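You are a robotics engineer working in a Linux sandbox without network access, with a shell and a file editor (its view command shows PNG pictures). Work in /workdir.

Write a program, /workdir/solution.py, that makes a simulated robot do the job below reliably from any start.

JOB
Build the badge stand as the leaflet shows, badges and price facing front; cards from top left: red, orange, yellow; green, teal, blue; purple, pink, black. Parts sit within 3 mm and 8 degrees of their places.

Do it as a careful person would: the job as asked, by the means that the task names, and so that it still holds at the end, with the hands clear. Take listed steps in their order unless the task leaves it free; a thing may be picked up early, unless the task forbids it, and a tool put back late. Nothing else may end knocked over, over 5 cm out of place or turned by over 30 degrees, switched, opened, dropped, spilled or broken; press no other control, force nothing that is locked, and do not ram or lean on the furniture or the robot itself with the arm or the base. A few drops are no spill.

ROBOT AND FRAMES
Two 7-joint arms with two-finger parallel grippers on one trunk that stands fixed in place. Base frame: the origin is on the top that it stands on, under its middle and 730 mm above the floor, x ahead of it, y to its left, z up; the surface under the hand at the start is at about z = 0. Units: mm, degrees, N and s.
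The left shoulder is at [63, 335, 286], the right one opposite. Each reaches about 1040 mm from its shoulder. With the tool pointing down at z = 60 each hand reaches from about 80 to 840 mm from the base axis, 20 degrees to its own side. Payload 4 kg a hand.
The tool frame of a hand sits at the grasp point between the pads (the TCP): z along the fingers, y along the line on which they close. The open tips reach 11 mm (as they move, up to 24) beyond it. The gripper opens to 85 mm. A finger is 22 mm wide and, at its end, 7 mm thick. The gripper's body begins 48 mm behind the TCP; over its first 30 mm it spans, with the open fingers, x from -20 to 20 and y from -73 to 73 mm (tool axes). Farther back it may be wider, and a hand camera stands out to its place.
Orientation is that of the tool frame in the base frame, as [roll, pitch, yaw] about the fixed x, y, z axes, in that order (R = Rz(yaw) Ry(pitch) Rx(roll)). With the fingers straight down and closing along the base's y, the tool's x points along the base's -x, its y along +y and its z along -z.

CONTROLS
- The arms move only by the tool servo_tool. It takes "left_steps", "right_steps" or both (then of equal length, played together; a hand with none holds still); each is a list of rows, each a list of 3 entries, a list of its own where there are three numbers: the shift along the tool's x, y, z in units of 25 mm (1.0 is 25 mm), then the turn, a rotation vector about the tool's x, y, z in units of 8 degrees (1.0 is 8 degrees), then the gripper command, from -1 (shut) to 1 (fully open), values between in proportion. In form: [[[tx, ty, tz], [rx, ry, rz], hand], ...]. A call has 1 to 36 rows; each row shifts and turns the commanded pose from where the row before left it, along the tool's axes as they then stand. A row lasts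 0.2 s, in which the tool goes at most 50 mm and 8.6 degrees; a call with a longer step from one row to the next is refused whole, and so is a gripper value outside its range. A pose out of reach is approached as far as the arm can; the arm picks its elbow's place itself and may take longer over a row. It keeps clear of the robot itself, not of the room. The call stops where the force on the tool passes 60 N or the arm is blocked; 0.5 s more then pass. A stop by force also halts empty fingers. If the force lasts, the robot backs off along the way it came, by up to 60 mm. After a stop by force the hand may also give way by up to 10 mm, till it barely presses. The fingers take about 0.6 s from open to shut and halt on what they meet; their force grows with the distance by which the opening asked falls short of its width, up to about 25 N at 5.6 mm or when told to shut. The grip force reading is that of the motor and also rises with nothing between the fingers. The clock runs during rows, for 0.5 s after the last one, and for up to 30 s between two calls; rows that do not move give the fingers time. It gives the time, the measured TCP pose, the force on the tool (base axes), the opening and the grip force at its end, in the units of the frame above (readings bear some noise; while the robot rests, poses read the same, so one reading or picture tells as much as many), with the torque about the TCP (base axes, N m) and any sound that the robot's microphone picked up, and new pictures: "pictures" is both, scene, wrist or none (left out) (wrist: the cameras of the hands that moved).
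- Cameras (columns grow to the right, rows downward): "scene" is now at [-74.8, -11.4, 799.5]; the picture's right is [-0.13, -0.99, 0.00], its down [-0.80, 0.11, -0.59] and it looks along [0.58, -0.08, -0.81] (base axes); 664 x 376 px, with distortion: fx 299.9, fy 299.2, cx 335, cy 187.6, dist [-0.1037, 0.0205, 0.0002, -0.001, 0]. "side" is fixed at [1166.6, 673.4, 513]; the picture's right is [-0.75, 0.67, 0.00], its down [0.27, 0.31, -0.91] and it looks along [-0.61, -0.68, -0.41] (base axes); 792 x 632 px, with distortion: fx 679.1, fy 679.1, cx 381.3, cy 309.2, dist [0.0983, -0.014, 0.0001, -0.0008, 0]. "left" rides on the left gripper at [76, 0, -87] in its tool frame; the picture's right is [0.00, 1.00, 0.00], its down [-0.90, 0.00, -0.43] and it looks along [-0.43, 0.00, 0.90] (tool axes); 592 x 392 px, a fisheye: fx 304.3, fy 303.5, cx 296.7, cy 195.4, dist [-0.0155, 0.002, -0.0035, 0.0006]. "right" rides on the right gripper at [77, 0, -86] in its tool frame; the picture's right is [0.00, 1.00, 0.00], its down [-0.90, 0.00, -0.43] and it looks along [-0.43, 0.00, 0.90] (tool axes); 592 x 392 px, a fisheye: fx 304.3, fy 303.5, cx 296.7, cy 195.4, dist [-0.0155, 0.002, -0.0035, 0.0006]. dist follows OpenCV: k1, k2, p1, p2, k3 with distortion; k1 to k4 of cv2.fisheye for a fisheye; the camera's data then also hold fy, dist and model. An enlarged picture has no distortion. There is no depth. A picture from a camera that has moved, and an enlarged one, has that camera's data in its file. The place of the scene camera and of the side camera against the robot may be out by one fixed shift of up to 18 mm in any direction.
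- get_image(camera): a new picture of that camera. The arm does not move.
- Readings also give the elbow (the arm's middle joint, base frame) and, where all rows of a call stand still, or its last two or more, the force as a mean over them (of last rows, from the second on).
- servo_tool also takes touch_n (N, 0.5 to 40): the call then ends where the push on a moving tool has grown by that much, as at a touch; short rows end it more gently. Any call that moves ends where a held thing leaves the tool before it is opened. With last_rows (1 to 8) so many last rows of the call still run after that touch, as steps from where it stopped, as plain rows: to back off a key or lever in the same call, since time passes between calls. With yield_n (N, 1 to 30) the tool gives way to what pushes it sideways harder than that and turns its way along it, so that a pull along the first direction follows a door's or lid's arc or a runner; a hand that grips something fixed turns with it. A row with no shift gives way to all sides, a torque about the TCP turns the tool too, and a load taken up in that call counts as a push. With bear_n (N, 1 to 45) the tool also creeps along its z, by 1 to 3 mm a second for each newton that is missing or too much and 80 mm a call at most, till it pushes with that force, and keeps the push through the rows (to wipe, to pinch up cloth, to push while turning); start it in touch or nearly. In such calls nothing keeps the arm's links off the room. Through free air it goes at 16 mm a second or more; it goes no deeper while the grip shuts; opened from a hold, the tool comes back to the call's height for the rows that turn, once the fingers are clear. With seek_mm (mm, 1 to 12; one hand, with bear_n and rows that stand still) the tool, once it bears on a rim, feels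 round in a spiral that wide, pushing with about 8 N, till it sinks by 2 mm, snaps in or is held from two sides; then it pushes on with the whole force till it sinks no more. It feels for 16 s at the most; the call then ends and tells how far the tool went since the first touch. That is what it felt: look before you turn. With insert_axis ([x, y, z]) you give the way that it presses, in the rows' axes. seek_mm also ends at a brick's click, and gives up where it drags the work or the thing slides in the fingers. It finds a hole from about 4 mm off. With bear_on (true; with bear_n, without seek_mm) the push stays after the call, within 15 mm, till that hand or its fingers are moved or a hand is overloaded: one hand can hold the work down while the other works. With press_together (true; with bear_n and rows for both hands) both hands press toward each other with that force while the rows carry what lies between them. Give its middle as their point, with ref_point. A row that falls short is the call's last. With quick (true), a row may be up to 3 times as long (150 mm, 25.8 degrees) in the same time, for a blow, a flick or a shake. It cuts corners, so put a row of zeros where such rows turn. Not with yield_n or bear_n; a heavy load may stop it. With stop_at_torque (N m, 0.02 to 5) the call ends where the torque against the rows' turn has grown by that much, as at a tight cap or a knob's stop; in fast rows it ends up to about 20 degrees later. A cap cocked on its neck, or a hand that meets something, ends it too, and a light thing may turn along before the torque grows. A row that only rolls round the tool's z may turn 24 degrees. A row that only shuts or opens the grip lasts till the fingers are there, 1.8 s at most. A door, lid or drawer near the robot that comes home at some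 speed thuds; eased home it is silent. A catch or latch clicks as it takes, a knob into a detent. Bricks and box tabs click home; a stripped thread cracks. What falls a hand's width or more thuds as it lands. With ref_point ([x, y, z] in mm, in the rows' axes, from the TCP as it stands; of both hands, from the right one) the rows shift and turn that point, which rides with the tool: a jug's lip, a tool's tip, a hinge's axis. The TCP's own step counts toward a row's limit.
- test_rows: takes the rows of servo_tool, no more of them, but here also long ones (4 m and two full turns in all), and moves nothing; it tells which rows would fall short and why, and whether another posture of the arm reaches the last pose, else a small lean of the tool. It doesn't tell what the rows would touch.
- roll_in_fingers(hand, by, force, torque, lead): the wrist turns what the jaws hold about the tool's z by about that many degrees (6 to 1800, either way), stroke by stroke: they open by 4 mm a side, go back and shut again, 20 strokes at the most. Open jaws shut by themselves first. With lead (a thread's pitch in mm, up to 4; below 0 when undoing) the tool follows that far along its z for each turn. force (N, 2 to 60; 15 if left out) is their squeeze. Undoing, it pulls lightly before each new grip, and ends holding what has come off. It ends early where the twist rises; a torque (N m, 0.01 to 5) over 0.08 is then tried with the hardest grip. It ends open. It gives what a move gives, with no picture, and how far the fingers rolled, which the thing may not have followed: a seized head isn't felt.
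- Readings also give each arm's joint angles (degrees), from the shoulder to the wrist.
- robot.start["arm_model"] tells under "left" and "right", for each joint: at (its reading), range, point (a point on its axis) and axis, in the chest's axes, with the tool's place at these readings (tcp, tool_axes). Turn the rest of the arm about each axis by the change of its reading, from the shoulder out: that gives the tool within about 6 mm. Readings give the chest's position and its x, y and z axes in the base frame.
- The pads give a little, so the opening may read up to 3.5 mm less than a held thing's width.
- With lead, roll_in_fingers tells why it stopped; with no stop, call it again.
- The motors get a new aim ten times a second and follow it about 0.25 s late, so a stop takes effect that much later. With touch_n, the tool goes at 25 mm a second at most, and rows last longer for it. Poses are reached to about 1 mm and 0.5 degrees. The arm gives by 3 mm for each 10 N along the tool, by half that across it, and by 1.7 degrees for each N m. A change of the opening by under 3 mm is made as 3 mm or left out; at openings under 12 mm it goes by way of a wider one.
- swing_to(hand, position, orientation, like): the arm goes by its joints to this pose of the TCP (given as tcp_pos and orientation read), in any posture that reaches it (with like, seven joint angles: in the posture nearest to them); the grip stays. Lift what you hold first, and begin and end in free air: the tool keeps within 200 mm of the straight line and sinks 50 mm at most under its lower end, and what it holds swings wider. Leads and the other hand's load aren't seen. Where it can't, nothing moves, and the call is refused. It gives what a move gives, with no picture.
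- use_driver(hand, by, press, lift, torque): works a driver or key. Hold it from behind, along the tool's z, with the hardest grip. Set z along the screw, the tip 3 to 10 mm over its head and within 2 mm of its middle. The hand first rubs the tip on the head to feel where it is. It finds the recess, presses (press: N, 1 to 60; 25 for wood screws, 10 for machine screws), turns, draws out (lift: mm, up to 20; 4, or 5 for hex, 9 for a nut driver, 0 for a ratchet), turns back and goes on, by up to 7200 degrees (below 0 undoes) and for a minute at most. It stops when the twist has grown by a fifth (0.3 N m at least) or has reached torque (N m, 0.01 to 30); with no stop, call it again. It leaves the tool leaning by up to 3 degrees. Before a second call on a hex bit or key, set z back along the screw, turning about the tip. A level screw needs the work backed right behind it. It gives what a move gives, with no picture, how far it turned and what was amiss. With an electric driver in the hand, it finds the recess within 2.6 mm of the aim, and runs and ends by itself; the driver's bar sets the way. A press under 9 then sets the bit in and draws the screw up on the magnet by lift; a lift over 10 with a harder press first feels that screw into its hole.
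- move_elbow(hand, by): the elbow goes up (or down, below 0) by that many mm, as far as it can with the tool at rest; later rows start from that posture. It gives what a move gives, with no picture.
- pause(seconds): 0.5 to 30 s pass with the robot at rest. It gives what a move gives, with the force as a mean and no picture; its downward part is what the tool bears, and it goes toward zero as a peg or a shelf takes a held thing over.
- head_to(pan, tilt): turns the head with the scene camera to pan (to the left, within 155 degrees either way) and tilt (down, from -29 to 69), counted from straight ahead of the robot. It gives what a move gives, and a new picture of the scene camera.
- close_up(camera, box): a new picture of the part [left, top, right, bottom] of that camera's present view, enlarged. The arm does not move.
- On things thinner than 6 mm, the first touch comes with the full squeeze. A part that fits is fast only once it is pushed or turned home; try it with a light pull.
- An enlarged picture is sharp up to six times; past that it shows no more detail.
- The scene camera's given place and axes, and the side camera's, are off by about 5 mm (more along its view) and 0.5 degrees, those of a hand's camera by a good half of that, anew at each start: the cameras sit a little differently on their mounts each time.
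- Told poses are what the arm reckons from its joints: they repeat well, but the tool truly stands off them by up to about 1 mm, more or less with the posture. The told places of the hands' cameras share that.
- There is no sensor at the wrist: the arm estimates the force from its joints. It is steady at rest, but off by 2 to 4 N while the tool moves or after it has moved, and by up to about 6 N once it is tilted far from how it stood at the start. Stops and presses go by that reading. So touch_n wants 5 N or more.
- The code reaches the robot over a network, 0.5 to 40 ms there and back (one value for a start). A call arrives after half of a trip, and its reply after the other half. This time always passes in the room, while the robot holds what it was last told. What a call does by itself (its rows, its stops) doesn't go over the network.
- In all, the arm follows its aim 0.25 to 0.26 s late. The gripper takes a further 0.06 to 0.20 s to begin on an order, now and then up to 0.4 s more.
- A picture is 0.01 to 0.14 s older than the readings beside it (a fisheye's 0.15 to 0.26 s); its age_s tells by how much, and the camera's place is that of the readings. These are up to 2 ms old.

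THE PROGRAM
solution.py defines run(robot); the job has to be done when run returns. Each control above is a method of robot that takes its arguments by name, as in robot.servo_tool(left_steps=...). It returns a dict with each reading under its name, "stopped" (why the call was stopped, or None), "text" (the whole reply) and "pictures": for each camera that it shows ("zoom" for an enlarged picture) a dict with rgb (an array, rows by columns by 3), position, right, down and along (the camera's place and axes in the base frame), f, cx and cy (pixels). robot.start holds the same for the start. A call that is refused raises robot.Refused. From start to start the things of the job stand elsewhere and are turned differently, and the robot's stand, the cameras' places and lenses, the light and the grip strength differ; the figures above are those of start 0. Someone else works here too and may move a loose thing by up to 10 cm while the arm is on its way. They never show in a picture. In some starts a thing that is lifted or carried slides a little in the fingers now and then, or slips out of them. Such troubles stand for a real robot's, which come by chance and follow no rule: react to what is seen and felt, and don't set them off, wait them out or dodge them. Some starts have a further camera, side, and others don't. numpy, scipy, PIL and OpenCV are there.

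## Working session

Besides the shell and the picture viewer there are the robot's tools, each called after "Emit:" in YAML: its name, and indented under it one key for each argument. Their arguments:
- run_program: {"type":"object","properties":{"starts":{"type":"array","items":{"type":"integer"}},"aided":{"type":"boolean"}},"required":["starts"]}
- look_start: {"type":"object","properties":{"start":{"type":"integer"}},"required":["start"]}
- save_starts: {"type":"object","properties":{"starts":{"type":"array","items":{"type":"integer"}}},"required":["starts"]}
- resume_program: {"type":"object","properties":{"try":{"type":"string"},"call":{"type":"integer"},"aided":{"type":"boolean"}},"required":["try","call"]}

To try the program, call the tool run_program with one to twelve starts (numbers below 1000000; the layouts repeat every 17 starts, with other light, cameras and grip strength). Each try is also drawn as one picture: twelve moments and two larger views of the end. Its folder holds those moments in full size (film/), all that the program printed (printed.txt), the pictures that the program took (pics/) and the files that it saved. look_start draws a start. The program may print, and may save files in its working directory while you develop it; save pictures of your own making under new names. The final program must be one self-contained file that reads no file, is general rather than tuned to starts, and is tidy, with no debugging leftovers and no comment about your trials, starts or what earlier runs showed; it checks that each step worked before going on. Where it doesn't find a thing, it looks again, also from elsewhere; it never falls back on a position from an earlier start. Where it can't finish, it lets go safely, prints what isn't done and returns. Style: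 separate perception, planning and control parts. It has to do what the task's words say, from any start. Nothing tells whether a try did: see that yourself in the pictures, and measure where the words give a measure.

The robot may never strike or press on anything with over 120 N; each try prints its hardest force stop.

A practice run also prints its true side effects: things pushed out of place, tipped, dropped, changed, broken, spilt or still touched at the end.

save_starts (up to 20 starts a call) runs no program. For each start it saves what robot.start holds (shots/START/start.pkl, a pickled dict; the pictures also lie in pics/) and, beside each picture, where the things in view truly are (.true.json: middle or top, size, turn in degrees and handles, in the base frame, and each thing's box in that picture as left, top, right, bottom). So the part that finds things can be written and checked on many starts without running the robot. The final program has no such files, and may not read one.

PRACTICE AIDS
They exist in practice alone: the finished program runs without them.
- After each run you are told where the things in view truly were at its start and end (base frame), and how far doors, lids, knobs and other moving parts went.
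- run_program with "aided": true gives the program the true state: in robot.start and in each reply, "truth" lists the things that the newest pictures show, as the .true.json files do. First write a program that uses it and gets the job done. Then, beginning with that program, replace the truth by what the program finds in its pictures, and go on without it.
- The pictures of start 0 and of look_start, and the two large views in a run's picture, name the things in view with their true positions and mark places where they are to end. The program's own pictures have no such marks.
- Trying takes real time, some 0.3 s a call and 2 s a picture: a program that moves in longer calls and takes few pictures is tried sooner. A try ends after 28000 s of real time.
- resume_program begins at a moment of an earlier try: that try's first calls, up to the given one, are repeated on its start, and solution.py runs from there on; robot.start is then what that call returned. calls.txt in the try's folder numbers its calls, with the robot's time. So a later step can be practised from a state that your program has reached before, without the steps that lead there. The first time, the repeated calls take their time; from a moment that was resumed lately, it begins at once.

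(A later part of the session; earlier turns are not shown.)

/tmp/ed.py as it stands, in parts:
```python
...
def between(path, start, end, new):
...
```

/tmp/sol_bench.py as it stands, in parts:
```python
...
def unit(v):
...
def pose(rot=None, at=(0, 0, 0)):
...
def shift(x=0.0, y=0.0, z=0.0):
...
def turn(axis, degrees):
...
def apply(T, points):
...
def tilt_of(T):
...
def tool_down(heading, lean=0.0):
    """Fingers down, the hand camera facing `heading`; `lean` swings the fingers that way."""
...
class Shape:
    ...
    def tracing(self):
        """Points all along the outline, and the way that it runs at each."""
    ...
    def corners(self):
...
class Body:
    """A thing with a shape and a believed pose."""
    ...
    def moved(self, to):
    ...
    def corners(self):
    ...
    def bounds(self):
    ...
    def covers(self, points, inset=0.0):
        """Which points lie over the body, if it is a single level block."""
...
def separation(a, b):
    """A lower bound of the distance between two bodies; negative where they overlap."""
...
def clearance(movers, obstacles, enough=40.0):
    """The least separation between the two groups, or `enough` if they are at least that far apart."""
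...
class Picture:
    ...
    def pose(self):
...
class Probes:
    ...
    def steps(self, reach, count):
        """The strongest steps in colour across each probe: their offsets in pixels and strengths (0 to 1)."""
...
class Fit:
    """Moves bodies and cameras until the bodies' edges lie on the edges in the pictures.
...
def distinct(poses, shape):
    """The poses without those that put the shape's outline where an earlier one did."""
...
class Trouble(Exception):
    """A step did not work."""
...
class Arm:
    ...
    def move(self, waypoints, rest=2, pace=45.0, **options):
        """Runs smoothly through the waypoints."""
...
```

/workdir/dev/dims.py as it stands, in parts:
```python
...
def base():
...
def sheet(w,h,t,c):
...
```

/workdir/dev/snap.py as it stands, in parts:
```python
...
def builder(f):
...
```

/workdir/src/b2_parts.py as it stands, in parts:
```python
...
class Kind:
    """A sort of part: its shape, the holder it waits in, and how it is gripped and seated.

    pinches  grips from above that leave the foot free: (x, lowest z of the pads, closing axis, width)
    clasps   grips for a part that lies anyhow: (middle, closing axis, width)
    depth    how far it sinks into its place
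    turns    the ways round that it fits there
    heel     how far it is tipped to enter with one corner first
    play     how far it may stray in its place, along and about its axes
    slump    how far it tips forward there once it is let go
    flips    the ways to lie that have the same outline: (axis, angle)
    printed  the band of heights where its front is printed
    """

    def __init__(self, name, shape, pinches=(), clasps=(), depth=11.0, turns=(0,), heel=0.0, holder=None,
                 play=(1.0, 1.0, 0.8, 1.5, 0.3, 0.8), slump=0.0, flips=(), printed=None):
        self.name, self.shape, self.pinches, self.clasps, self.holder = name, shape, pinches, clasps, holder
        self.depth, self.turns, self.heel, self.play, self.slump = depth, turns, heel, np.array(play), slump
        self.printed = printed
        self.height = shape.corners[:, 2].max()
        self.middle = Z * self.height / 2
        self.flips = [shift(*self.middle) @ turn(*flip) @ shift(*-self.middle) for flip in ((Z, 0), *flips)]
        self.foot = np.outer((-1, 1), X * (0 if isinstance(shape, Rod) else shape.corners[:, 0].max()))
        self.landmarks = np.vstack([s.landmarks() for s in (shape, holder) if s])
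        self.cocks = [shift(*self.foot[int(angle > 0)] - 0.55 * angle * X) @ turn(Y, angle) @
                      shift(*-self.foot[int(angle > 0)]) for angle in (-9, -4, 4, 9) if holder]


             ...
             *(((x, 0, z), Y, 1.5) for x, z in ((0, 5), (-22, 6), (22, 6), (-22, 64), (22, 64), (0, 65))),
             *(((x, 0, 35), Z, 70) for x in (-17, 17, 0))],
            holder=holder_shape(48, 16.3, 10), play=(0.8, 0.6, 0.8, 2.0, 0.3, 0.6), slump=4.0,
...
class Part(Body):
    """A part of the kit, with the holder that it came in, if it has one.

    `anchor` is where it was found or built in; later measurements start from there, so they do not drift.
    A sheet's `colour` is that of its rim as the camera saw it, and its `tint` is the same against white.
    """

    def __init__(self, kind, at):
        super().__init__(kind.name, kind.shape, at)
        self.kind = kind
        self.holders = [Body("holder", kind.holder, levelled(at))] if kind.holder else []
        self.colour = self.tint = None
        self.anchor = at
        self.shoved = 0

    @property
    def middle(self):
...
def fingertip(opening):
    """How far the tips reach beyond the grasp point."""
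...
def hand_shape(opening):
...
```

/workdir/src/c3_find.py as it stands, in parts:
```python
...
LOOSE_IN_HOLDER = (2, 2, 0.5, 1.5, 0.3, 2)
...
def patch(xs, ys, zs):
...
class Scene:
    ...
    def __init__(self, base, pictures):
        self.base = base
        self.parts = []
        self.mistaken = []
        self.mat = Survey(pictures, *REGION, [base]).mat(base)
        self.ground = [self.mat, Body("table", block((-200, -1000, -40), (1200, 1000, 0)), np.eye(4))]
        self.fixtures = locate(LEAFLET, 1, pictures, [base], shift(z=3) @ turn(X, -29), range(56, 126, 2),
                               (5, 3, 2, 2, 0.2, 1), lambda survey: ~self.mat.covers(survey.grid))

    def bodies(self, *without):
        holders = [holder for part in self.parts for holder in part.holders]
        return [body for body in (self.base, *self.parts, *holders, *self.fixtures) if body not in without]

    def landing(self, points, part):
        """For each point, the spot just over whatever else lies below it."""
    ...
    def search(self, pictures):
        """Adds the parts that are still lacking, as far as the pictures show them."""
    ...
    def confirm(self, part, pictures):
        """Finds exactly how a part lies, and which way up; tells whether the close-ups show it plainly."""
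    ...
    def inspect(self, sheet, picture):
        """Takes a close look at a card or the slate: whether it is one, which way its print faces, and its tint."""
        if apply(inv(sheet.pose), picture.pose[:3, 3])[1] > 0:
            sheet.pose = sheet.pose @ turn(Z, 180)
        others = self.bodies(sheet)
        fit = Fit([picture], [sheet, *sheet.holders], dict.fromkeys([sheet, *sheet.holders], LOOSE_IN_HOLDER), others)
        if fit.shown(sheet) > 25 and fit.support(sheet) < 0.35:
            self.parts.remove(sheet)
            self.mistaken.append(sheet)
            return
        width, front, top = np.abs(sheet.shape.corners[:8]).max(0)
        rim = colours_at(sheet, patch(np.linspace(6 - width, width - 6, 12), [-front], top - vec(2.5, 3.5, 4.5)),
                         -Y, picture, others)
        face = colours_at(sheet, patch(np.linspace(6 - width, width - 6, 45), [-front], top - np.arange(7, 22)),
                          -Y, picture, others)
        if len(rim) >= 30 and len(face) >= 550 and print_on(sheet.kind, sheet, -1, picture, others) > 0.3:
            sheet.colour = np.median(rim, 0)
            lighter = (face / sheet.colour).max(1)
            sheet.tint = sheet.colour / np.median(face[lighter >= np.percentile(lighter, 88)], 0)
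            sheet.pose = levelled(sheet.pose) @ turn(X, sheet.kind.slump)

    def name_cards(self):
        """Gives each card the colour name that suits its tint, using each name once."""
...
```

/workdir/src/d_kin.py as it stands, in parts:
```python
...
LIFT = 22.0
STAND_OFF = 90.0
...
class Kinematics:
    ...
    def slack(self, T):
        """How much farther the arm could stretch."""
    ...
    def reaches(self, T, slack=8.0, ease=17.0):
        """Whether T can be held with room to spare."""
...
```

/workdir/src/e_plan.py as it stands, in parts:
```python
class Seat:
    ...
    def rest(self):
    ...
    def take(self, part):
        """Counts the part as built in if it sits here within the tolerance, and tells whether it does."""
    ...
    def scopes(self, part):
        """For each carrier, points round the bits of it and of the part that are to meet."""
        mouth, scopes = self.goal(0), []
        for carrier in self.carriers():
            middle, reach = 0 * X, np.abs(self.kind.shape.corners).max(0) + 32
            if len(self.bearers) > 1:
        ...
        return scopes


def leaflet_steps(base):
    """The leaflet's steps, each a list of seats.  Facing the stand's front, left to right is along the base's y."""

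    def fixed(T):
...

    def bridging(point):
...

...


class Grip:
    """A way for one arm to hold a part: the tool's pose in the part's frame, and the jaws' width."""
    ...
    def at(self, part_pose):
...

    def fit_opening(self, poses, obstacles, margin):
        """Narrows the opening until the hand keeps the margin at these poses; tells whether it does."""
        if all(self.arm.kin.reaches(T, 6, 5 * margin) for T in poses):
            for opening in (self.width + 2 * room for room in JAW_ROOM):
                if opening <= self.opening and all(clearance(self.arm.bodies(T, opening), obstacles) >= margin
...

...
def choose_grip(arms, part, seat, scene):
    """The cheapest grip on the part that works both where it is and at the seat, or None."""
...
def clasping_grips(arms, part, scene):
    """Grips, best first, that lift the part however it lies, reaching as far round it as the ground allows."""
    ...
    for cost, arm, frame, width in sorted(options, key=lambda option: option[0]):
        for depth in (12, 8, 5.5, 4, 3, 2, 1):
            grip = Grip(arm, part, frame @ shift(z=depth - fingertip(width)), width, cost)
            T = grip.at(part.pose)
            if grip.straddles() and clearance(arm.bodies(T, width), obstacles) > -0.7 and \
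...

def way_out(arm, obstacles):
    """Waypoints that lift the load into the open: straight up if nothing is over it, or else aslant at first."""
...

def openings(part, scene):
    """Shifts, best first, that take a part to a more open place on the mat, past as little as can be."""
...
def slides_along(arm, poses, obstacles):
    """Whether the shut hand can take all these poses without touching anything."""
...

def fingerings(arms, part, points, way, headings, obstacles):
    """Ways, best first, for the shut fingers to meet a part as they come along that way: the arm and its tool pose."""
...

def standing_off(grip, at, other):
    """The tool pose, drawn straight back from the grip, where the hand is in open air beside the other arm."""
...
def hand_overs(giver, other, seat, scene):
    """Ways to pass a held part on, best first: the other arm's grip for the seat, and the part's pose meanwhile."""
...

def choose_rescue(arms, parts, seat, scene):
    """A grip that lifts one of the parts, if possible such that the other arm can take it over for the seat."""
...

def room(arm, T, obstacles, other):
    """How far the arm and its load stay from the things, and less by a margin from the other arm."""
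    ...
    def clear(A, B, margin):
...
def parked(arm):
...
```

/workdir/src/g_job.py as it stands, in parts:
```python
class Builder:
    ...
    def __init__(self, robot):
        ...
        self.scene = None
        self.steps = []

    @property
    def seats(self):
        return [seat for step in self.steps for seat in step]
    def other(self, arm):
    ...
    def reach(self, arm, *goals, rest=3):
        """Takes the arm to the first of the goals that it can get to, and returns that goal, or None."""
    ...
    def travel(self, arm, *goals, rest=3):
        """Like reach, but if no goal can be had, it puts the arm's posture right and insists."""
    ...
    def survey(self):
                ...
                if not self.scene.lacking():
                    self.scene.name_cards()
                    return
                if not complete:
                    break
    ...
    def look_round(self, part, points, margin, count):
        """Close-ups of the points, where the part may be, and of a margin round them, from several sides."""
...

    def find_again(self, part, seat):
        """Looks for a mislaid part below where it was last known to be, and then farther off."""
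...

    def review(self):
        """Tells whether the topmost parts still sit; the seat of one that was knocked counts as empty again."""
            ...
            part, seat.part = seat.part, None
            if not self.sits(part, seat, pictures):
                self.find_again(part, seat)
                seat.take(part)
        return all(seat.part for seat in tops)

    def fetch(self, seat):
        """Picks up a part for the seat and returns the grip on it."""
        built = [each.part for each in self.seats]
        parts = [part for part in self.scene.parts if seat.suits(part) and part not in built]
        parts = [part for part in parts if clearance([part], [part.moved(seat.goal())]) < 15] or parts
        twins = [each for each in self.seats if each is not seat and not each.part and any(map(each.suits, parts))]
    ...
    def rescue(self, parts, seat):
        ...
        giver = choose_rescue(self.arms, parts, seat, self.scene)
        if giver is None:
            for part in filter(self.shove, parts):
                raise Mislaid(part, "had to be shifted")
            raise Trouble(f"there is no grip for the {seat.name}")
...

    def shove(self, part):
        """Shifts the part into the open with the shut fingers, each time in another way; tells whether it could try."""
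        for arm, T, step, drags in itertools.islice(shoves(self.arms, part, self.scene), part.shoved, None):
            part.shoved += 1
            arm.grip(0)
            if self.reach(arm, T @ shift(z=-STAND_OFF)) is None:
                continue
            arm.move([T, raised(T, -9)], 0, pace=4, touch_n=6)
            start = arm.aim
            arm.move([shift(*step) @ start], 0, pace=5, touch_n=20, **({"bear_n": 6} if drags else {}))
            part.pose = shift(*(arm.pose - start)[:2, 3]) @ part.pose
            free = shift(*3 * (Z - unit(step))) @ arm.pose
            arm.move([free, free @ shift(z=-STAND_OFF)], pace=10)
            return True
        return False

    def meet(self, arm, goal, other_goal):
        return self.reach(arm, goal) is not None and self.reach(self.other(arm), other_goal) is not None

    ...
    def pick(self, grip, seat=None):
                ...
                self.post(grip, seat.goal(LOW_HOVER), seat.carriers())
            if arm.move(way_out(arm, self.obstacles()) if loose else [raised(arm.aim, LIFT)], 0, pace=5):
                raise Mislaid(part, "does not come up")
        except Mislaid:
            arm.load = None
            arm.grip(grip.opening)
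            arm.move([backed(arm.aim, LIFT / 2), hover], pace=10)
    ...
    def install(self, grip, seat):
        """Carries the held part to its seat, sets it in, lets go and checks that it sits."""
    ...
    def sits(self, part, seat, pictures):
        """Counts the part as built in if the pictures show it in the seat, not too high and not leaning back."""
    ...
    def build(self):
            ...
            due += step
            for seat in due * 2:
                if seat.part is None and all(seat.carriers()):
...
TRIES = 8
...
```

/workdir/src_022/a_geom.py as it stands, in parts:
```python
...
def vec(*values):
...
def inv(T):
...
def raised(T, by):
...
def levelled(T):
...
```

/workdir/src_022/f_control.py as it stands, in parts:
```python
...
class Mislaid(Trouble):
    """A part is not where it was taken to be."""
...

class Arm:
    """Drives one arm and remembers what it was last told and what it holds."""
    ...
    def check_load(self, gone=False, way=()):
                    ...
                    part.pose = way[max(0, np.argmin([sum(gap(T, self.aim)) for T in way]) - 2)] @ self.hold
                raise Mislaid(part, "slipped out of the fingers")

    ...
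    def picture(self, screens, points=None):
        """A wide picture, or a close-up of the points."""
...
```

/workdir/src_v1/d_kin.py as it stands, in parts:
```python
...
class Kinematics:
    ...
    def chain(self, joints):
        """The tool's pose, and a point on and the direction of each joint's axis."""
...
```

```bash
cd /workdir; cp -r src src_029; cat > dev/falls.py <<'E'
import sys,re,time;sys.path.insert(0,'/workdir/dev');from snap import *
import itertools
def _v(s): return np.array([float(x) for x in s.split()])
def falls(pattern):
    for d in sorted(glob.glob(f'/workdir/runs/{pattern}*')):
        lost=None
        for l in open(d+'/trace.txt',errors='ignore'):
            m=re.search(r'LOOKING for .*(lost\d+)',l)
            if m: lost=m.group(1)
            m=re.search(r'FOUND (.*?) \[(.*?)\] x \[(.*?)\] z \[(.*?)\]',l)
            if m and lost: yield d.split('/')[-1]+'/'+lost,m.group(1),_v(m.group(2)),_v(m.group(3)),_v(m.group(4))
def setup(f,name,mid,x,z):
    B,st=builder(f);S=B.scene;p=S.parts[st['lost'][0]];seat=B.seats[st['lost'][1]]
    z=unit(z);x=unit(x-z*(x@z));p.pose=pose(np.array([x,np.cross(z,x),z]).T,mid)@shift(*-p.kind.middle)
    for a in B.arms: a.aim=parked(a);a.load=None;a.opening=85
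    return B,S,p,seat
if __name__=='__main__':
    for c in falls(sys.argv[1]):
        if len(sys.argv)>2 and not any(k in c[0]+c[1] for k in sys.argv[2].split(',')): continue
        B,S,p,seat=setup(*c);t=time.time()
        if not S.base.covers(p.corners(),-10).any() and '-a' not in sys.argv: continue
        d=choose_grip(B.arms,p,seat,S);gr=d or choose_rescue(B.arms,[p],seat,S)
        h=gr and not d and next(hand_overs(gr,B.other(gr.arm),seat,S),None)
        print(c[0],c[1],c[2].round(),'z',c[4],'built',sum(bool(s.part) for s in B.seats),'|','DIRECT' if d else 'NONE' if not gr else f'w{gr.width} o{gr.opening} tip{apply(gr.tool,Z*fingertip(gr.width)).round()} lean{180-tilt_of(gr.at(p.pose)):.0f} pass{bool(h)}',f'{time.time()-t:.0f}s',flush=True)
E
timeout 560 python3 dev/falls.py 029 card,dowel,slate
```

```text
029_start64/lost237 yellow card [513.  40.  30.] z [-0.07 -1.    0.  ] built 7 | NONE 8s
029_start64/lost290 yellow card [514.  40.  30.] z [-0.08 -1.   -0.  ] built 7 | NONE 7s
029_start64/lost349 yellow card [514.  39.  30.] z [-0.08 -1.   -0.  ] built 7 | NONE 7s
029_start64/lost414 yellow card [515.  39.  30.] z [-0.08 -1.   -0.  ] built 7 | NONE 7s
029_start64/lost473 yellow card [497.  24.  30.] z [-0.08 -1.    0.  ] built 7 | w70 o85.0 tip[17.  1. 35.] lean15 passTrue 9s
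029_start64/lost612 blue card [574.  63.  49.] z [ 0.82 -0.    0.57] built 10 | NONE 7s
029_start64/lost660 blue card [561.  64.  35.] z [-1.    0.01 -0.  ] built 10 | NONE 9s
029_start64/lost738 pink card [678.  27.  23.] z [ 0.93  0.02 -0.36] built 11 | w56 o71.0 tip[  0. -10.  41.] lean9 passTrue 4s
029_start67/lost250 red card [541. -48.  65.] z [-0.12  0.   -0.99] built 5 | NONE 5s
029_start67/lost303 red card [541. -50.  64.] z [0.15 0.   0.99] built 5 | NONE 10s
029_start67/lost359 red card [541.   4.  57.] z [ 0.1  1.  -0. ] built 5 | NONE 5s
029_start67/lost440 yellow card [542.  60.  65.] z [-0.02  0.01 -1.  ] built 6 | NONE 6s
029_start67/lost561 teal card [652.  11.  35.] z [1.   0.01 0.  ] built 7 | w56 o71.0 tip[ 0. -6. 35.] lean0 passTrue 4s
029_start67/lost658 blue card [538.  81.  69.] z [-0.3  -0.1  -0.95] built 8 | NONE 6s
029_start67/lost782 dowel [ 419. -101.   13.] z [ 0.99 -0.02  0.14] built 11 | w12 o27.0 tip[ 8.  0. 42.] lean8 passTrue 8s
029_start67/lost826 orange card [510.  17. 148.] z [-0.1  -0.    0.99] built 10 | DIRECT 0s
029_start68/lost316 orange card [529.  70.  34.] z [-0.01  1.   -0.  ] built 6 | NONE 6s
029_start68/lost368 orange card [528.  71.  35.] z [-0.12  0.99 -0.  ] built 6 | NONE 4s
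029_start68/lost424 orange card [528.  70.  35.] z [-0.17  0.99 -0.  ] built 6 | NONE 7s
029_start68/lost476 orange card [529.  69.  35.] z [-0.2   0.98 -0.  ] built 6 | NONE 8s
029_start68/lost533 orange card [530.  69.  35.] z [-0.22  0.98 -0.  ] built 6 | NONE 8s
029_start68/lost585 orange card [533.  67.  35.] z [-0.3   0.95 -0.  ] built 6 | NONE 8s
029_start68/lost844 purple card [611. -20.  70.] z [0.01 1.   0.  ] built 9 | w70 o85.0 tip[-17.  -6.  35.] lean0 passTrue 8s
029_start68/lost938 pink card [592.  -7.  82.] z [-0.06  0.    1.  ] built 10 | w56 o71.0 tip[ 0. -0. 53.] lean3 passFalse 7s
029_start69/lost256 red card [450. -51.  20.] z [ 0.94 -0.    0.33] built 5 | w56 o71.0 tip[ 0. -1. 35.] lean4 passTrue 5s
029_start69/lost376 yellow card [446.  77.  19.] z [ 0.95 -0.01  0.32] built 7 | w56 o71.0 tip[ 0. -1. 58.] lean4 passTrue 10s
029_start69/lost502 teal card [540.  18.  64.] z [-0.12  0.   -0.99] built 9 | NONE 7s
029_start69/lost553 teal card [541.  14.  64.] z [-0.12 -0.01 -0.99] built 9 | NONE 7s
029_start69/lost604 teal card [540.   0.  63.] z [-0.22  0.01 -0.98] built 9 | NONE 7s
029_start69/lost655 teal card [539.   0.  64.] z [-0.2  -0.   -0.98] built 9 | NONE 7s
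029_start69/lost697 green card [594. -46. 102.] z [0.94 0.   0.33] built 8 | w56 o71.0 tip[  0. -12.  32.] lean4 passTrue 3s
029_start69/lost766 blue card [585.  76.  91.] z [-0.63  0.05  0.77] built 8 | w56 o71.0 tip[ 0. -3. 10.] lean21 passTrue 7s
```

```bash
cd /workdir; python3 - <<'E'
import sys;sys.path.insert(0,'/workdir/dev');from ed import *
sub('src/b2_parts.py',"""             *(((x, 0, 35), Z, 70) for x in (-17, 17, 0))],""","""             *(((x, 0, 35), Z, 70) for x in (-17, 17, 0, -23, 23)), *(((0, 0, z), X, 56) for z in (5, 65))],""",1)
sub('src/e_plan.py',"""        for depth in (12, 8, 5.5, 4, 3, 2, 1):
            grip = Grip(arm, part, frame @ shift(z=depth - fingertip(width)), width, cost)
""","""        for depth, aside in itertools.product((12, 8, 5.5, 4, 3, 2, 1), (0, -4, 4)):
            grip = Grip(arm, part, frame @ shift(aside, 0, depth - fingertip(width)), width, cost)
""",1)
E
timeout 560 python3 dev/falls.py 029 lost612,lost250,lost303,lost359,lost440,lost658,lost502,lost553,lost604,lost655,lost938
```

```text
029_start64/lost612 blue card [574.  63.  49.] z [ 0.82 -0.    0.57] built 10 | w56 o71.0 tip[ 0. -4. 67.] lean5 passFalse 26s
029_start67/lost250 red card [541. -48.  65.] z [-0.12  0.   -0.99] built 5 | NONE 14s
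029_start67/lost303 red card [541. -50.  64.] z [0.15 0.   0.99] built 5 | NONE 19s
029_start67/lost359 red card [541.   4.  57.] z [ 0.1  1.  -0. ] built 5 | NONE 16s
029_start67/lost440 yellow card [542.  60.  65.] z [-0.02  0.01 -1.  ] built 6 | NONE 15s
029_start67/lost658 blue card [538.  81.  69.] z [-0.3  -0.1  -0.95] built 8 | NONE 17s
029_start68/lost938 pink card [592.  -7.  82.] z [-0.06  0.    1.  ] built 10 | w56 o71.0 tip[ 0. -4. 37.] lean3 passFalse 7s
029_start69/lost502 teal card [540.  18.  64.] z [-0.12  0.   -0.99] built 9 | NONE 21s
029_start69/lost553 teal card [541.  14.  64.] z [-0.12 -0.01 -0.99] built 9 | NONE 21s
029_start69/lost604 teal card [540.   0.  63.] z [-0.22  0.01 -0.98] built 9 | NONE 22s
029_start69/lost655 teal card [539.   0.  64.] z [-0.2  -0.   -0.98] built 9 | NONE 18s
```

```bash
cd /workdir; cat > /tmp/b.py <<'E'
import sys;sys.path.insert(0,'/workdir/dev');from falls import *
for c in falls('029'):
    if not any(k in c[0] for k in ('67/lost250','67/lost440','69/lost502')): continue
    B,S,p,seat=setup(*c);print(c[0],p.pose[:3,:].round(2).tolist())
    obs=S.bodies(p)
    for b in obs:
        lo,hi=b.bounds()
        if clearance([b],[p],80)<50: print('   ',b.name,lo.round(),hi.round())
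    for lean in (0,4,8,12,16):
      for zt in (96,93,88):
        best=[]
        for x in range(532,550,1):
          for hd in (0,180):
            T=shift(x,p.middle[1],zt)@turn(Y,lean)@tool_down(hd)@shift(z=-fingertip(64))
            hb=Body('h',hand_shape(64),T)
            s=min((separation(hb,b),b.name) for b in obs)
            best.append((round(s[0],1),x,hd,s[1]))
        print(lean,zt,max(best))
E
python3 /tmp/b.py
```

```text
029_start67/lost250 [[0.0, -0.99, -0.12, 544.72], [-1.0, 0.0, 0.0, -47.65], [0.0, 0.12, -0.99, 99.39]]
    base [ 479. -109.    9.] [658. 141.  29.]
    drilled rail [ 502. -113.  101.] [525. 143. 124.]
    plain rail [ 594. -112.   41.] [617. 144.  64.]
    plain rail [ 548. -112.   72.] [571. 144.  94.]
    cheek [489. -86.  18.] [629. -79. 113.]
0 96 (np.float64(1.7), 549, 180, 'cheek')
0 93 (np.float64(-1.0), 549, 180, 'plain rail')
0 88 (np.float64(-5.3), 542, 180, 'cheek')
4 96 (np.float64(1.2), 549, 180, 'plain rail')
4 93 (np.float64(-1.8), 549, 180, 'plain rail')
4 88 (np.float64(-5.3), 542, 180, 'cheek')
8 96 (np.float64(0.5), 549, 180, 'plain rail')
8 93 (np.float64(-2.5), 549, 180, 'plain rail')
8 88 (np.float64(-5.7), 542, 180, 'plain rail')
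12 96 (np.float64(-0.3), 549, 180, 'plain rail')
12 93 (np.float64(-3.3), 549, 180, 'plain rail')
12 88 (np.float64(-5.9), 541, 180, 'cheek')
16 96 (np.float64(-1.0), 549, 180, 'plain rail')
16 93 (np.float64(-4.0), 549, 180, 'plain rail')
16 88 (np.float64(-5.9), 541, 180, 'cheek')
029_start67/lost440 [[-0.16, -0.99, -0.02, 542.21], [-0.99, 0.16, 0.01, 59.17], [-0.01, 0.02, -1.0, 99.8]]
    base [ 479. -109.    9.] [658. 141.  29.]
    drilled rail [ 503. -113.  102.] [525. 143. 124.]
    plain rail [ 594. -112.   42.] [617. 144.  64.]
    plain rail [ 549. -112.   72.] [572. 144.  94.]
    cheek [490. 111.  18.] [630. 117. 113.]
    red card [532. -31.  29.] [552.  40.  85.]
    orange card [513. -12. 113.] [526.  44. 183.]
0 96 (np.float64(1.7), 549, 180, 'plain rail')
0 93 (np.float64(-1.3), 549, 180, 'plain rail')
0 88 (np.float64(-4.2), 542, 180, 'orange card')
4 96 (np.float64(1.0), 549, 180, 'plain rail')
4 93 (np.float64(-1.7), 540, 180, 'plain rail')
4 88 (np.float64(-1.7), 539, 180, 'orange card')
8 96 (np.float64(0.6), 538, 180, 'plain rail')
8 93 (np.float64(0.5), 537, 180, 'orange card')
8 88 (np.float64(0.5), 537, 180, 'plain rail')
12 96 (np.float64(1.5), 537, 180, 'plain rail')
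12 93 (np.float64(1.6), 536, 180, 'drilled rail')
12 88 (np.float64(1.1), 535, 180, 'red card')
16 96 (np.float64(1.4), 537, 180, 'plain rail')
16 93 (np.float64(1.6), 536, 180, 'plain rail')
16 88 (np.float64(1.4), 534, 180, 'drilled rail')
029_start69/lost502 [[0.0, -0.99, -0.12, 544.57], [-1.0, 0.0, 0.0, 17.97], [0.0, 0.12, -0.99, 99.2]]
    base [ 479. -111.    8.] [658. 140.  29.]
    drilled rail [ 502. -114.  101.] [525. 142. 124.]
    plain rail [ 594. -113.   42.] [617. 143.  64.]
    plain rail [ 548. -113.   72.] [571. 143.  94.]
    red card [512. -75. 113.] [526. -19. 183.]
    green card [558. -76.  83.] [572. -19. 152.]
    orange card [512. -14. 113.] [526.  42. 183.]
    yellow card [513.  48. 113.] [526. 104. 183.]
0 96 (np.float64(-0.6), 546, 180, 'green card')
0 93 (np.float64(-0.9), 546, 180, 'green card')
0 88 (np.float64(-4.4), 542, 180, 'plain rail')
4 96 (np.float64(-0.4), 542, 180, 'green card')
4 93 (np.float64(-1.6), 542, 180, 'plain rail')
4 88 (np.float64(-1.9), 539, 180, 'yellow card')
8 96 (np.float64(-0.1), 537, 180, 'yellow card')
8 93 (np.float64(0.2), 537, 180, 'green card')
8 88 (np.float64(-0.2), 536, 180, 'yellow card')
12 96 (np.float64(-0.9), 534, 180, 'drilled rail')
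12 93 (np.float64(-1.2), 533, 180, 'drilled rail')
12 88 (np.float64(-1.2), 532, 180, 'drilled rail')
16 96 (np.float64(-3.0), 532, 180, 'green card')
16 93 (np.float64(-4.0), 532, 180, 'green card')
16 88 (np.float64(-4.7), 532, 180, 'green card')
```

```bash
cd /workdir; cp src_029/*.py src/; python3 - <<'E'
import sys;sys.path.insert(0,'/workdir/dev');from ed import *
# --- kit
sub('src/b2_parts.py',"""             *(((x, 0, 35), Z, 70) for x in (-17, 17, 0))],""","""             *(((x, 0, 35), Z, 70) for x in (-17, 17, 0)), *(((0, 0, z), X, 56) for z in (5, 65))],""",1)
sub('src/b2_parts.py','''    printed  the band of heights where its front is printed
''','''    printed  the band of heights where its front is printed
    cocks    the ways to stand askew in a slot, on one corner
''',1)
sub('src/b2_parts.py','''        self.name, self.shape, self.pinches, self.clasps, self.holder = name, shape, pinches, clasps, holder
''','''        self.name, self.shape, self.pinches, self.clasps = name, shape, pinches, clasps
        self.holder = holder and Kind("holder", holder)
''',1)
sub('src/b2_parts.py','''    A sheet's `colour` is that of its rim as the camera saw it, and its `tint` is the same against white.
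''','''    A sheet's `colour` is that of its rim as the camera saw it, and its `tint` is the same against white.
    `foiled` lists the tool poses at which it could not be picked up, and `shoved` counts the tries to shift it.
''',1)
sub('src/b2_parts.py','''[Body("holder", kind.holder, levelled(at))]''','''[Part(kind.holder, levelled(at))]''',1)
sub('src/b2_parts.py','''        self.shoved = 0
''','''        self.foiled = []
        self.shoved = 0
''',1)
# --- scene
sub('src/c3_find.py','''        self.mistaken = []
''','''        self.mistaken = []
        self.missing = set()
''',1)
sub('src/c3_find.py','''        return [body for body in (self.base, *self.parts, *holders, *self.fixtures) if body not in without]
''','''        return [body for body in (self.base, *self.parts, *holders, *self.fixtures)
                if body not in without and body not in self.missing]
''',1)
sub('src/c3_find.py','''        if apply(inv(sheet.pose), picture.pose[:3, 3])[1] > 0:
            sheet.pose = sheet.pose @ turn(Z, 180)
        others = self.bodies(sheet)
        fit = Fit([picture], [sheet, *sheet.holders], dict.fromkeys([sheet, *sheet.holders], LOOSE_IN_HOLDER), others)
''','''        group, others = [sheet, *sheet.holders], self.bodies(sheet)
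        if apply(inv(sheet.pose), picture.pose[:3, 3])[1] > 0:
            for body in group:
                body.pose = body.pose @ turn(Z, 180)
        fit = Fit([picture], group, dict.fromkeys(group, LOOSE_IN_HOLDER), others)
''',1)
# --- planning
sub('src/e_plan.py','''        for carrier in self.carriers():
            middle, reach''','''        for carrier in self.carriers() or [part]:
            middle, reach''',1)
sub('src/e_plan.py','''def leaflet_steps(base):''','''class Home(Seat):
    """The place that a part came from: its holder, or where it lay."""

    def __init__(self, part):
        super().__init__(part.name, part.kind, mouth=lambda at=part.pose: levelled(at) @ shift(z=part.kind.depth))
        self.owner = part
        for holder in part.holders:
            holder.anchor = holder.pose

    def carriers(self):
        return self.owner.holders

    def suits(self, part):
        return part is self.owner


def leaflet_steps(base):''',1)
sub('src/e_plan.py','''        if all(self.arm.kin.reaches(T, 6, 5 * margin) for T in poses):
''','''        if all(self.arm.kin.reaches(T, 5 * margin, 5 * margin) and self.untried(T) for T in poses):
''',1)
sub('src/e_plan.py','''    def fit_opening(self, poses, obstacles, margin):''','''    def untried(self, T):
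        """Whether the fingers would lie otherwise than in any try that failed."""
        return all(np.linalg.norm((T - other)[:3, 2:] * (60, 1)) > 8 for other in self.part.foiled)

    def fit_opening(self, poses, obstacles, margin):''',1)
between('src/e_plan.py','def way_out(','def openings(','''def way_out(grip, obstacles):
    """Shifts that lift the gripped part into the open, straight up or else aslant at first; None if it is shut in."""

    @functools.lru_cache(maxsize=None)
    def space(*by):
        at = shift(*by) @ grip.part.gripped
        movers = [*grip.arm.bodies(grip.at(at), grip.width), grip.part.moved(at)]
        return min(clearance(movers, obstacles, 12), grip.arm.kin.slack(grip.at(at)))

    ways, column = [], np.outer((0, 15, 35, 65, 110), Z)
    for aside, heading, rise in itertools.product((0, 15, 30, 55, 85), range(0, 360, 45), (LIFT, 6)):
        step = apply(turn(Z, heading), vec(aside, 0, rise))
        spare = [space(*s * step) - min(space(0, 0, 0), 0) + 0.5 for s in (0.2, 0.45, 0.7)]
        ways.append((min(*spare, *(space(*step + up) - 2 for up in column)), step))
        if ways[-1][0] > 0:
            break
    least, step = max(ways, key=lambda way: way[0])
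    top = next((up for i, up in enumerate(column) if min(space(*step + by) for by in column[i:]) > 8), column[-1])
    return [step, step + top][:1 + top.any()] if least > -3 else None


''')
between('src/e_plan.py','def fingerings(','def standing_off(','''def pushes(arms, part, step, obstacles):
    """Ways, best first, for the shut fingers to stand behind a part that is to make that step: arm and tool pose."""
    options, finger, way = [], Body("hand", hand_shape(0), None), unit(step)
    level, leans = part.bounds()[0][2] + 3, (0, 10, -10, 25, -25, 35, -35)
    for heading, lean, side in itertools.product(range(0, 360, 90), leans, leans):
        attitude = tool_down(heading + math.degrees(math.atan2(way[1], way[0])), lean) @ turn(X, side)
        T = shift(*part.middle - 160 * way) @ attitude @ shift(z=-fingertip(0))
        T = raised(T, level - finger.moved(T).bounds()[0][2])
        for _ in range(6):
            T = shift(*way * (separation(finger.moved(T), part) - 3)) @ T
        options += [(math.hypot(lean, side) / 10 - arm.sign * T[1, 3] / 300, arm, T)
                    for arm in arms if arm.kin.reaches(T, 6, 10)]
    for _, arm, T in sorted(options, key=lambda option: option[0]):
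        if slides_along(arm, [T @ shift(z=-by) for by in (0, 12, 30, 60, STAND_OFF)], [*obstacles, part]):
            yield arm, T


def shoves(arms, part, scene):
    """Ways, best first, to push a part into the open: the arm, where it sets its shut fingers down, and its step."""
    obstacles = scene.bodies(part)
    for step in openings(part, scene)[:40]:
        for arm, T in pushes(arms, part, step, obstacles):
            way = [shift(*s * step) @ T for s in np.linspace(0, 1, 9)]
            if slides_along(arm, way + [way[-1] @ shift(z=-by) for by in (30, 60, STAND_OFF)], obstacles):
                yield arm, T, step
                break


''')
between('src/e_plan.py','def choose_rescue(','def room(','''def lifting_grips(arms, part, scene):
    """The best grips that take the part as it lies and can bring it out."""
    grips = itertools.islice(clasping_grips(arms, part, scene), 25)
    return (grip for grip in grips if way_out(grip, scene.bodies(part)))


def choose_rescue(arms, parts, seat, scene):
    """A grip that lifts one of the parts, if possible such that the other arm can take it over for the seat."""
    grips = [grip for part in parts for grip in lifting_grips(arms, part, scene)]
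    passable = (grip for grip in grips if next(hand_overs(grip, arms[grip.arm is arms[0]], seat, scene), None))
    return next(itertools.chain(passable, grips), None)


''')
# --- control
sub('src/f_control.py','''class Arm:''','''class Dropped(Mislaid):
    """A part has slipped out of the fingers."""


class Buried(Mislaid):
    """A part lies in the stand where the hands or the cameras do not get at it."""


class Arm:''',1)
sub('src/f_control.py','raise Mislaid(part, "slipped out of the fingers")','raise Dropped(part, "slipped out of the fingers")',1)
E
grep -n "def levelled" -A8 src/a_geom.py; grep -n "kind.holder\|\.holders" src/*.py
```

```text
100:def levelled(T):
101-    return upright(*T[:3, 3], yaw_of(T))
102-
103-
104-def spanning(a, b):
105-    """The pose midway between two points, with x from one to the other and z up."""
106-    along = unit(b - a)
107-    side = unit(np.cross(Z + 1e-4 * X, along))
108-    return pose(np.array([along, side, np.cross(along, side)]).T, (a + b) / 2)
src/b2_parts.py:187:        self.holders = [Part(kind.holder, levelled(at))] if kind.holder else []
src/b2_parts.py:201:        return self.kind.holder is not None and tilt_of(self.pose) < 9 and not cocked
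src/c3_find.py:97:        group += group[0].holders
src/c3_find.py:98:        if clearance(group, known) > (2 if kind.holder else -3):
src/c3_find.py:144:        if trial.grade > BORNE_OUT and trial.shown > 25 and clearance([there], scene.bodies(part, *part.holders)) > -12 \
src/c3_find.py:183:        holders = [holder for part in self.parts for holder in part.holders]
src/c3_find.py:209:                               LOOSE_IN_HOLDER if kind.holder else LOOSE_ON_TABLE,
src/c3_find.py:210:                               lambda survey: kind.holder is None or self.mat.covers(survey.grid)):
src/c3_find.py:248:        group, others = [sheet, *sheet.holders], self.bodies(sheet)
src/e_plan.py:64:        for holder in part.holders:
src/e_plan.py:68:        return self.owner.holders
src/g_job.py:139:        usual = [part.pose, part.anchor, seat.rest(), *(holder.pose for holder in part.holders)]
src/g_job.py:314:            if not arm.clasp(grip.width, grip.delicate) or not (part.holders or self.sight(grip, True)):
```

```bash
cd /workdir; python3 - <<'E'
import sys;sys.path.insert(0,'/workdir/dev');from ed import *
f='src/g_job.py'
sub(f,'''        self.steps = []

''','''        self.steps = []
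        self.homes = {}

''',1)
sub(f,'''                    self.scene.name_cards()
''','''                    self.scene.name_cards()
                    self.homes = {part: Home(part) for part in self.scene.parts}
''',1)
between(f,'    def find_again(','    def review(','''    def find_again(self, part, seat, widely=True):
        """Looks for a mislaid part below where it was last known to be, and then farther off; tells if it is found."""
        usual = [part.pose, part.anchor, seat.rest(), *(holder.pose for holder in part.holders)]
        last, lost_at = part.middle, part.pose
        farther = [part.anchor[:3, 3], *(last + 200 * way for way in (Y, -Y, X, -X))]
        for centre in [last] + farther * widely:
            spots = self.scene.landing(centre + patch((-50, 0, 50), (-50, 0, 50), [0]), part)
            pictures = self.look_round(part, spots, 80 + part.kind.foot[1, 0], 7)
            suspects = self.scene.suspects(part, pictures, usual, centre) if len(pictures) > 2 else ()
            for part.pose in itertools.islice(distinct(suspects, part.shape), 3):
                if self.scene.confirm(part, self.look_round(part, apply(part.pose, part.shape.tracing[0]), 12, 5)):
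                    part.anchor = part.pose
                    self.scene.missing.discard(part)
                    return True
            part.pose = lost_at
        print(f"the {part.name} is not to be seen")
        self.scene.missing.add(part)
        return False

    # ---- one part ----

    def fill(self, seat):
        """Builds a part into the seat, starting afresh whenever it turns out to be somewhere else.

        It breaks off if a mishap has undone an earlier step.
        """
        while seat.part is None and seat.tries < TRIES:
            try:
                self.install(self.fetch(seat), seat)
            except Mislaid as trouble:
                print(trouble)
                seat.tries += 1
                if not self.recover(trouble, seat):
                    return

    def recover(self, trouble, seat):
        """Finds a mislaid part and sees to it that it can be got at; tells whether the stand is still as it was."""
        part = trouble.part
        at_stand = self.scene.base.covers(part.corners(), -30).any()
        if not isinstance(trouble, Buried):
            if self.find_again(part, seat):
                seat.take(part)
                return not at_stand or self.review()
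            if not (at_stand and isinstance(trouble, Dropped)):
                return True
        self.dig_out(part)
        return False

    def dig_out(self, part):
        """Takes the stand down, last step first, until a part that fell into it can be had; then puts that away."""
        for step in self.steps[::-1]:
            filled = [seat for seat in step[::-1] if seat.part]
            for seat in filled:
                built, seat.part = seat.part, None
                self.put_away(built)
            if filled and self.find_again(part, self.homes[part], widely=False):
                part.foiled.clear()
                if any(lifting_grips(self.arms, part, self.scene)):
                    break
        self.put_away(part)

    def put_away(self, part):
        """Takes a part back to where it came from."""
        home = self.homes[part]
        home.part = None
        for _ in range(3):
            self.fill(home)
        if home.part is None:
            raise Trouble(f"the {part.name} could not be put away")

''')
sub(f,'''            if not self.sits(part, seat, pictures):
                self.find_again(part, seat)
                seat.take(part)
''','''            if not self.sits(part, seat, pictures) and self.find_again(part, seat):
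                seat.take(part)
''',1)
sub(f,'''        built = [each.part for each in self.seats]
        parts = [part for part in self.scene.parts if seat.suits(part) and part not in built]
''','''        taken = self.scene.missing | {each.part for each in self.seats}
        parts = [part for part in self.scene.parts if seat.suits(part) and part not in taken]
''',1)
sub(f,'''        if giver is None:
            for part in filter(self.shove, parts):
''','''        for part in parts if any(each.part for each in self.seats) else ():
            if self.scene.base.covers(part.middle) and (giver is None or len(part.foiled) > 1):
                raise Buried(part, "lies too deep in the stand")
        if giver is None:
            for part in filter(self.shove, parts):
''',1)
between(f,'    def shove(','    def meet(','''    def shove(self, part):
        """Pushes the part into the open with the shut fingers, each time in another way; tells whether it could try."""
        for arm, T, step in itertools.islice(shoves(self.arms, part, self.scene), part.shoved, None):
            part.shoved += 1
            self.travel(self.other(arm), parked(self.other(arm)), rest=0)
            arm.grip(0)
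            if self.reach(arm, T @ shift(z=-STAND_OFF)) is None:
                continue
            arm.move([T, raised(T, -9)], 0, pace=4, touch_n=6)
            start = arm.aim
            arm.move([shift(*step) @ start], 0, pace=5, touch_n=20)
            part.pose = shift(*(arm.pose - start)[:2, 3]) @ part.pose
            free = shift(*3 * (Z - unit(step))) @ arm.pose
            arm.move([free, free @ shift(z=-STAND_OFF)], pace=10)
            return True
        return False

''')
sub(f,'''            if arm.move(way_out(arm, self.obstacles()) if loose else [raised(arm.aim, LIFT)], 0, pace=5):
                raise Mislaid(part, "does not come up")
        except Mislaid:
            arm.load = None
''','''            lifts = loose and way_out(grip, self.obstacles()) or [LIFT * Z]
            if arm.move([shift(*by) @ arm.aim for by in lifts], 0, pace=5):
                raise Mislaid(part, "does not come up")
        except Mislaid as trouble:
            part.foiled += [] if isinstance(trouble, Dropped) else [at]
            arm.load = None
''',1)
sub(f,'''            for seat in due * 2:''','''            for seat in due * 3:''',1)
E
sed -n '/def fetch/,/def rescue/p' src/g_job.py
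```

```text
    def fetch(self, seat):
        """Picks up a part for the seat and returns the grip on it."""
        taken = self.scene.missing | {each.part for each in self.seats}
        parts = [part for part in self.scene.parts if seat.suits(part) and part not in taken]
        parts = [part for part in parts if clearance([part], [part.moved(seat.goal())]) < 15] or parts
        twins = [each for each in self.seats if each is not seat and not each.part and any(map(each.suits, parts))]
        grip = choose_part(self.arms, parts, seat, twins[0] if twins else None, self.scene)
        if grip is None:
            return self.rescue(parts, seat)
        grip.part.pose = grip.part.pose @ turn(Z, grip.spin)
        self.pick(grip, seat)
        return grip

    def rescue(self, parts, seat):
```

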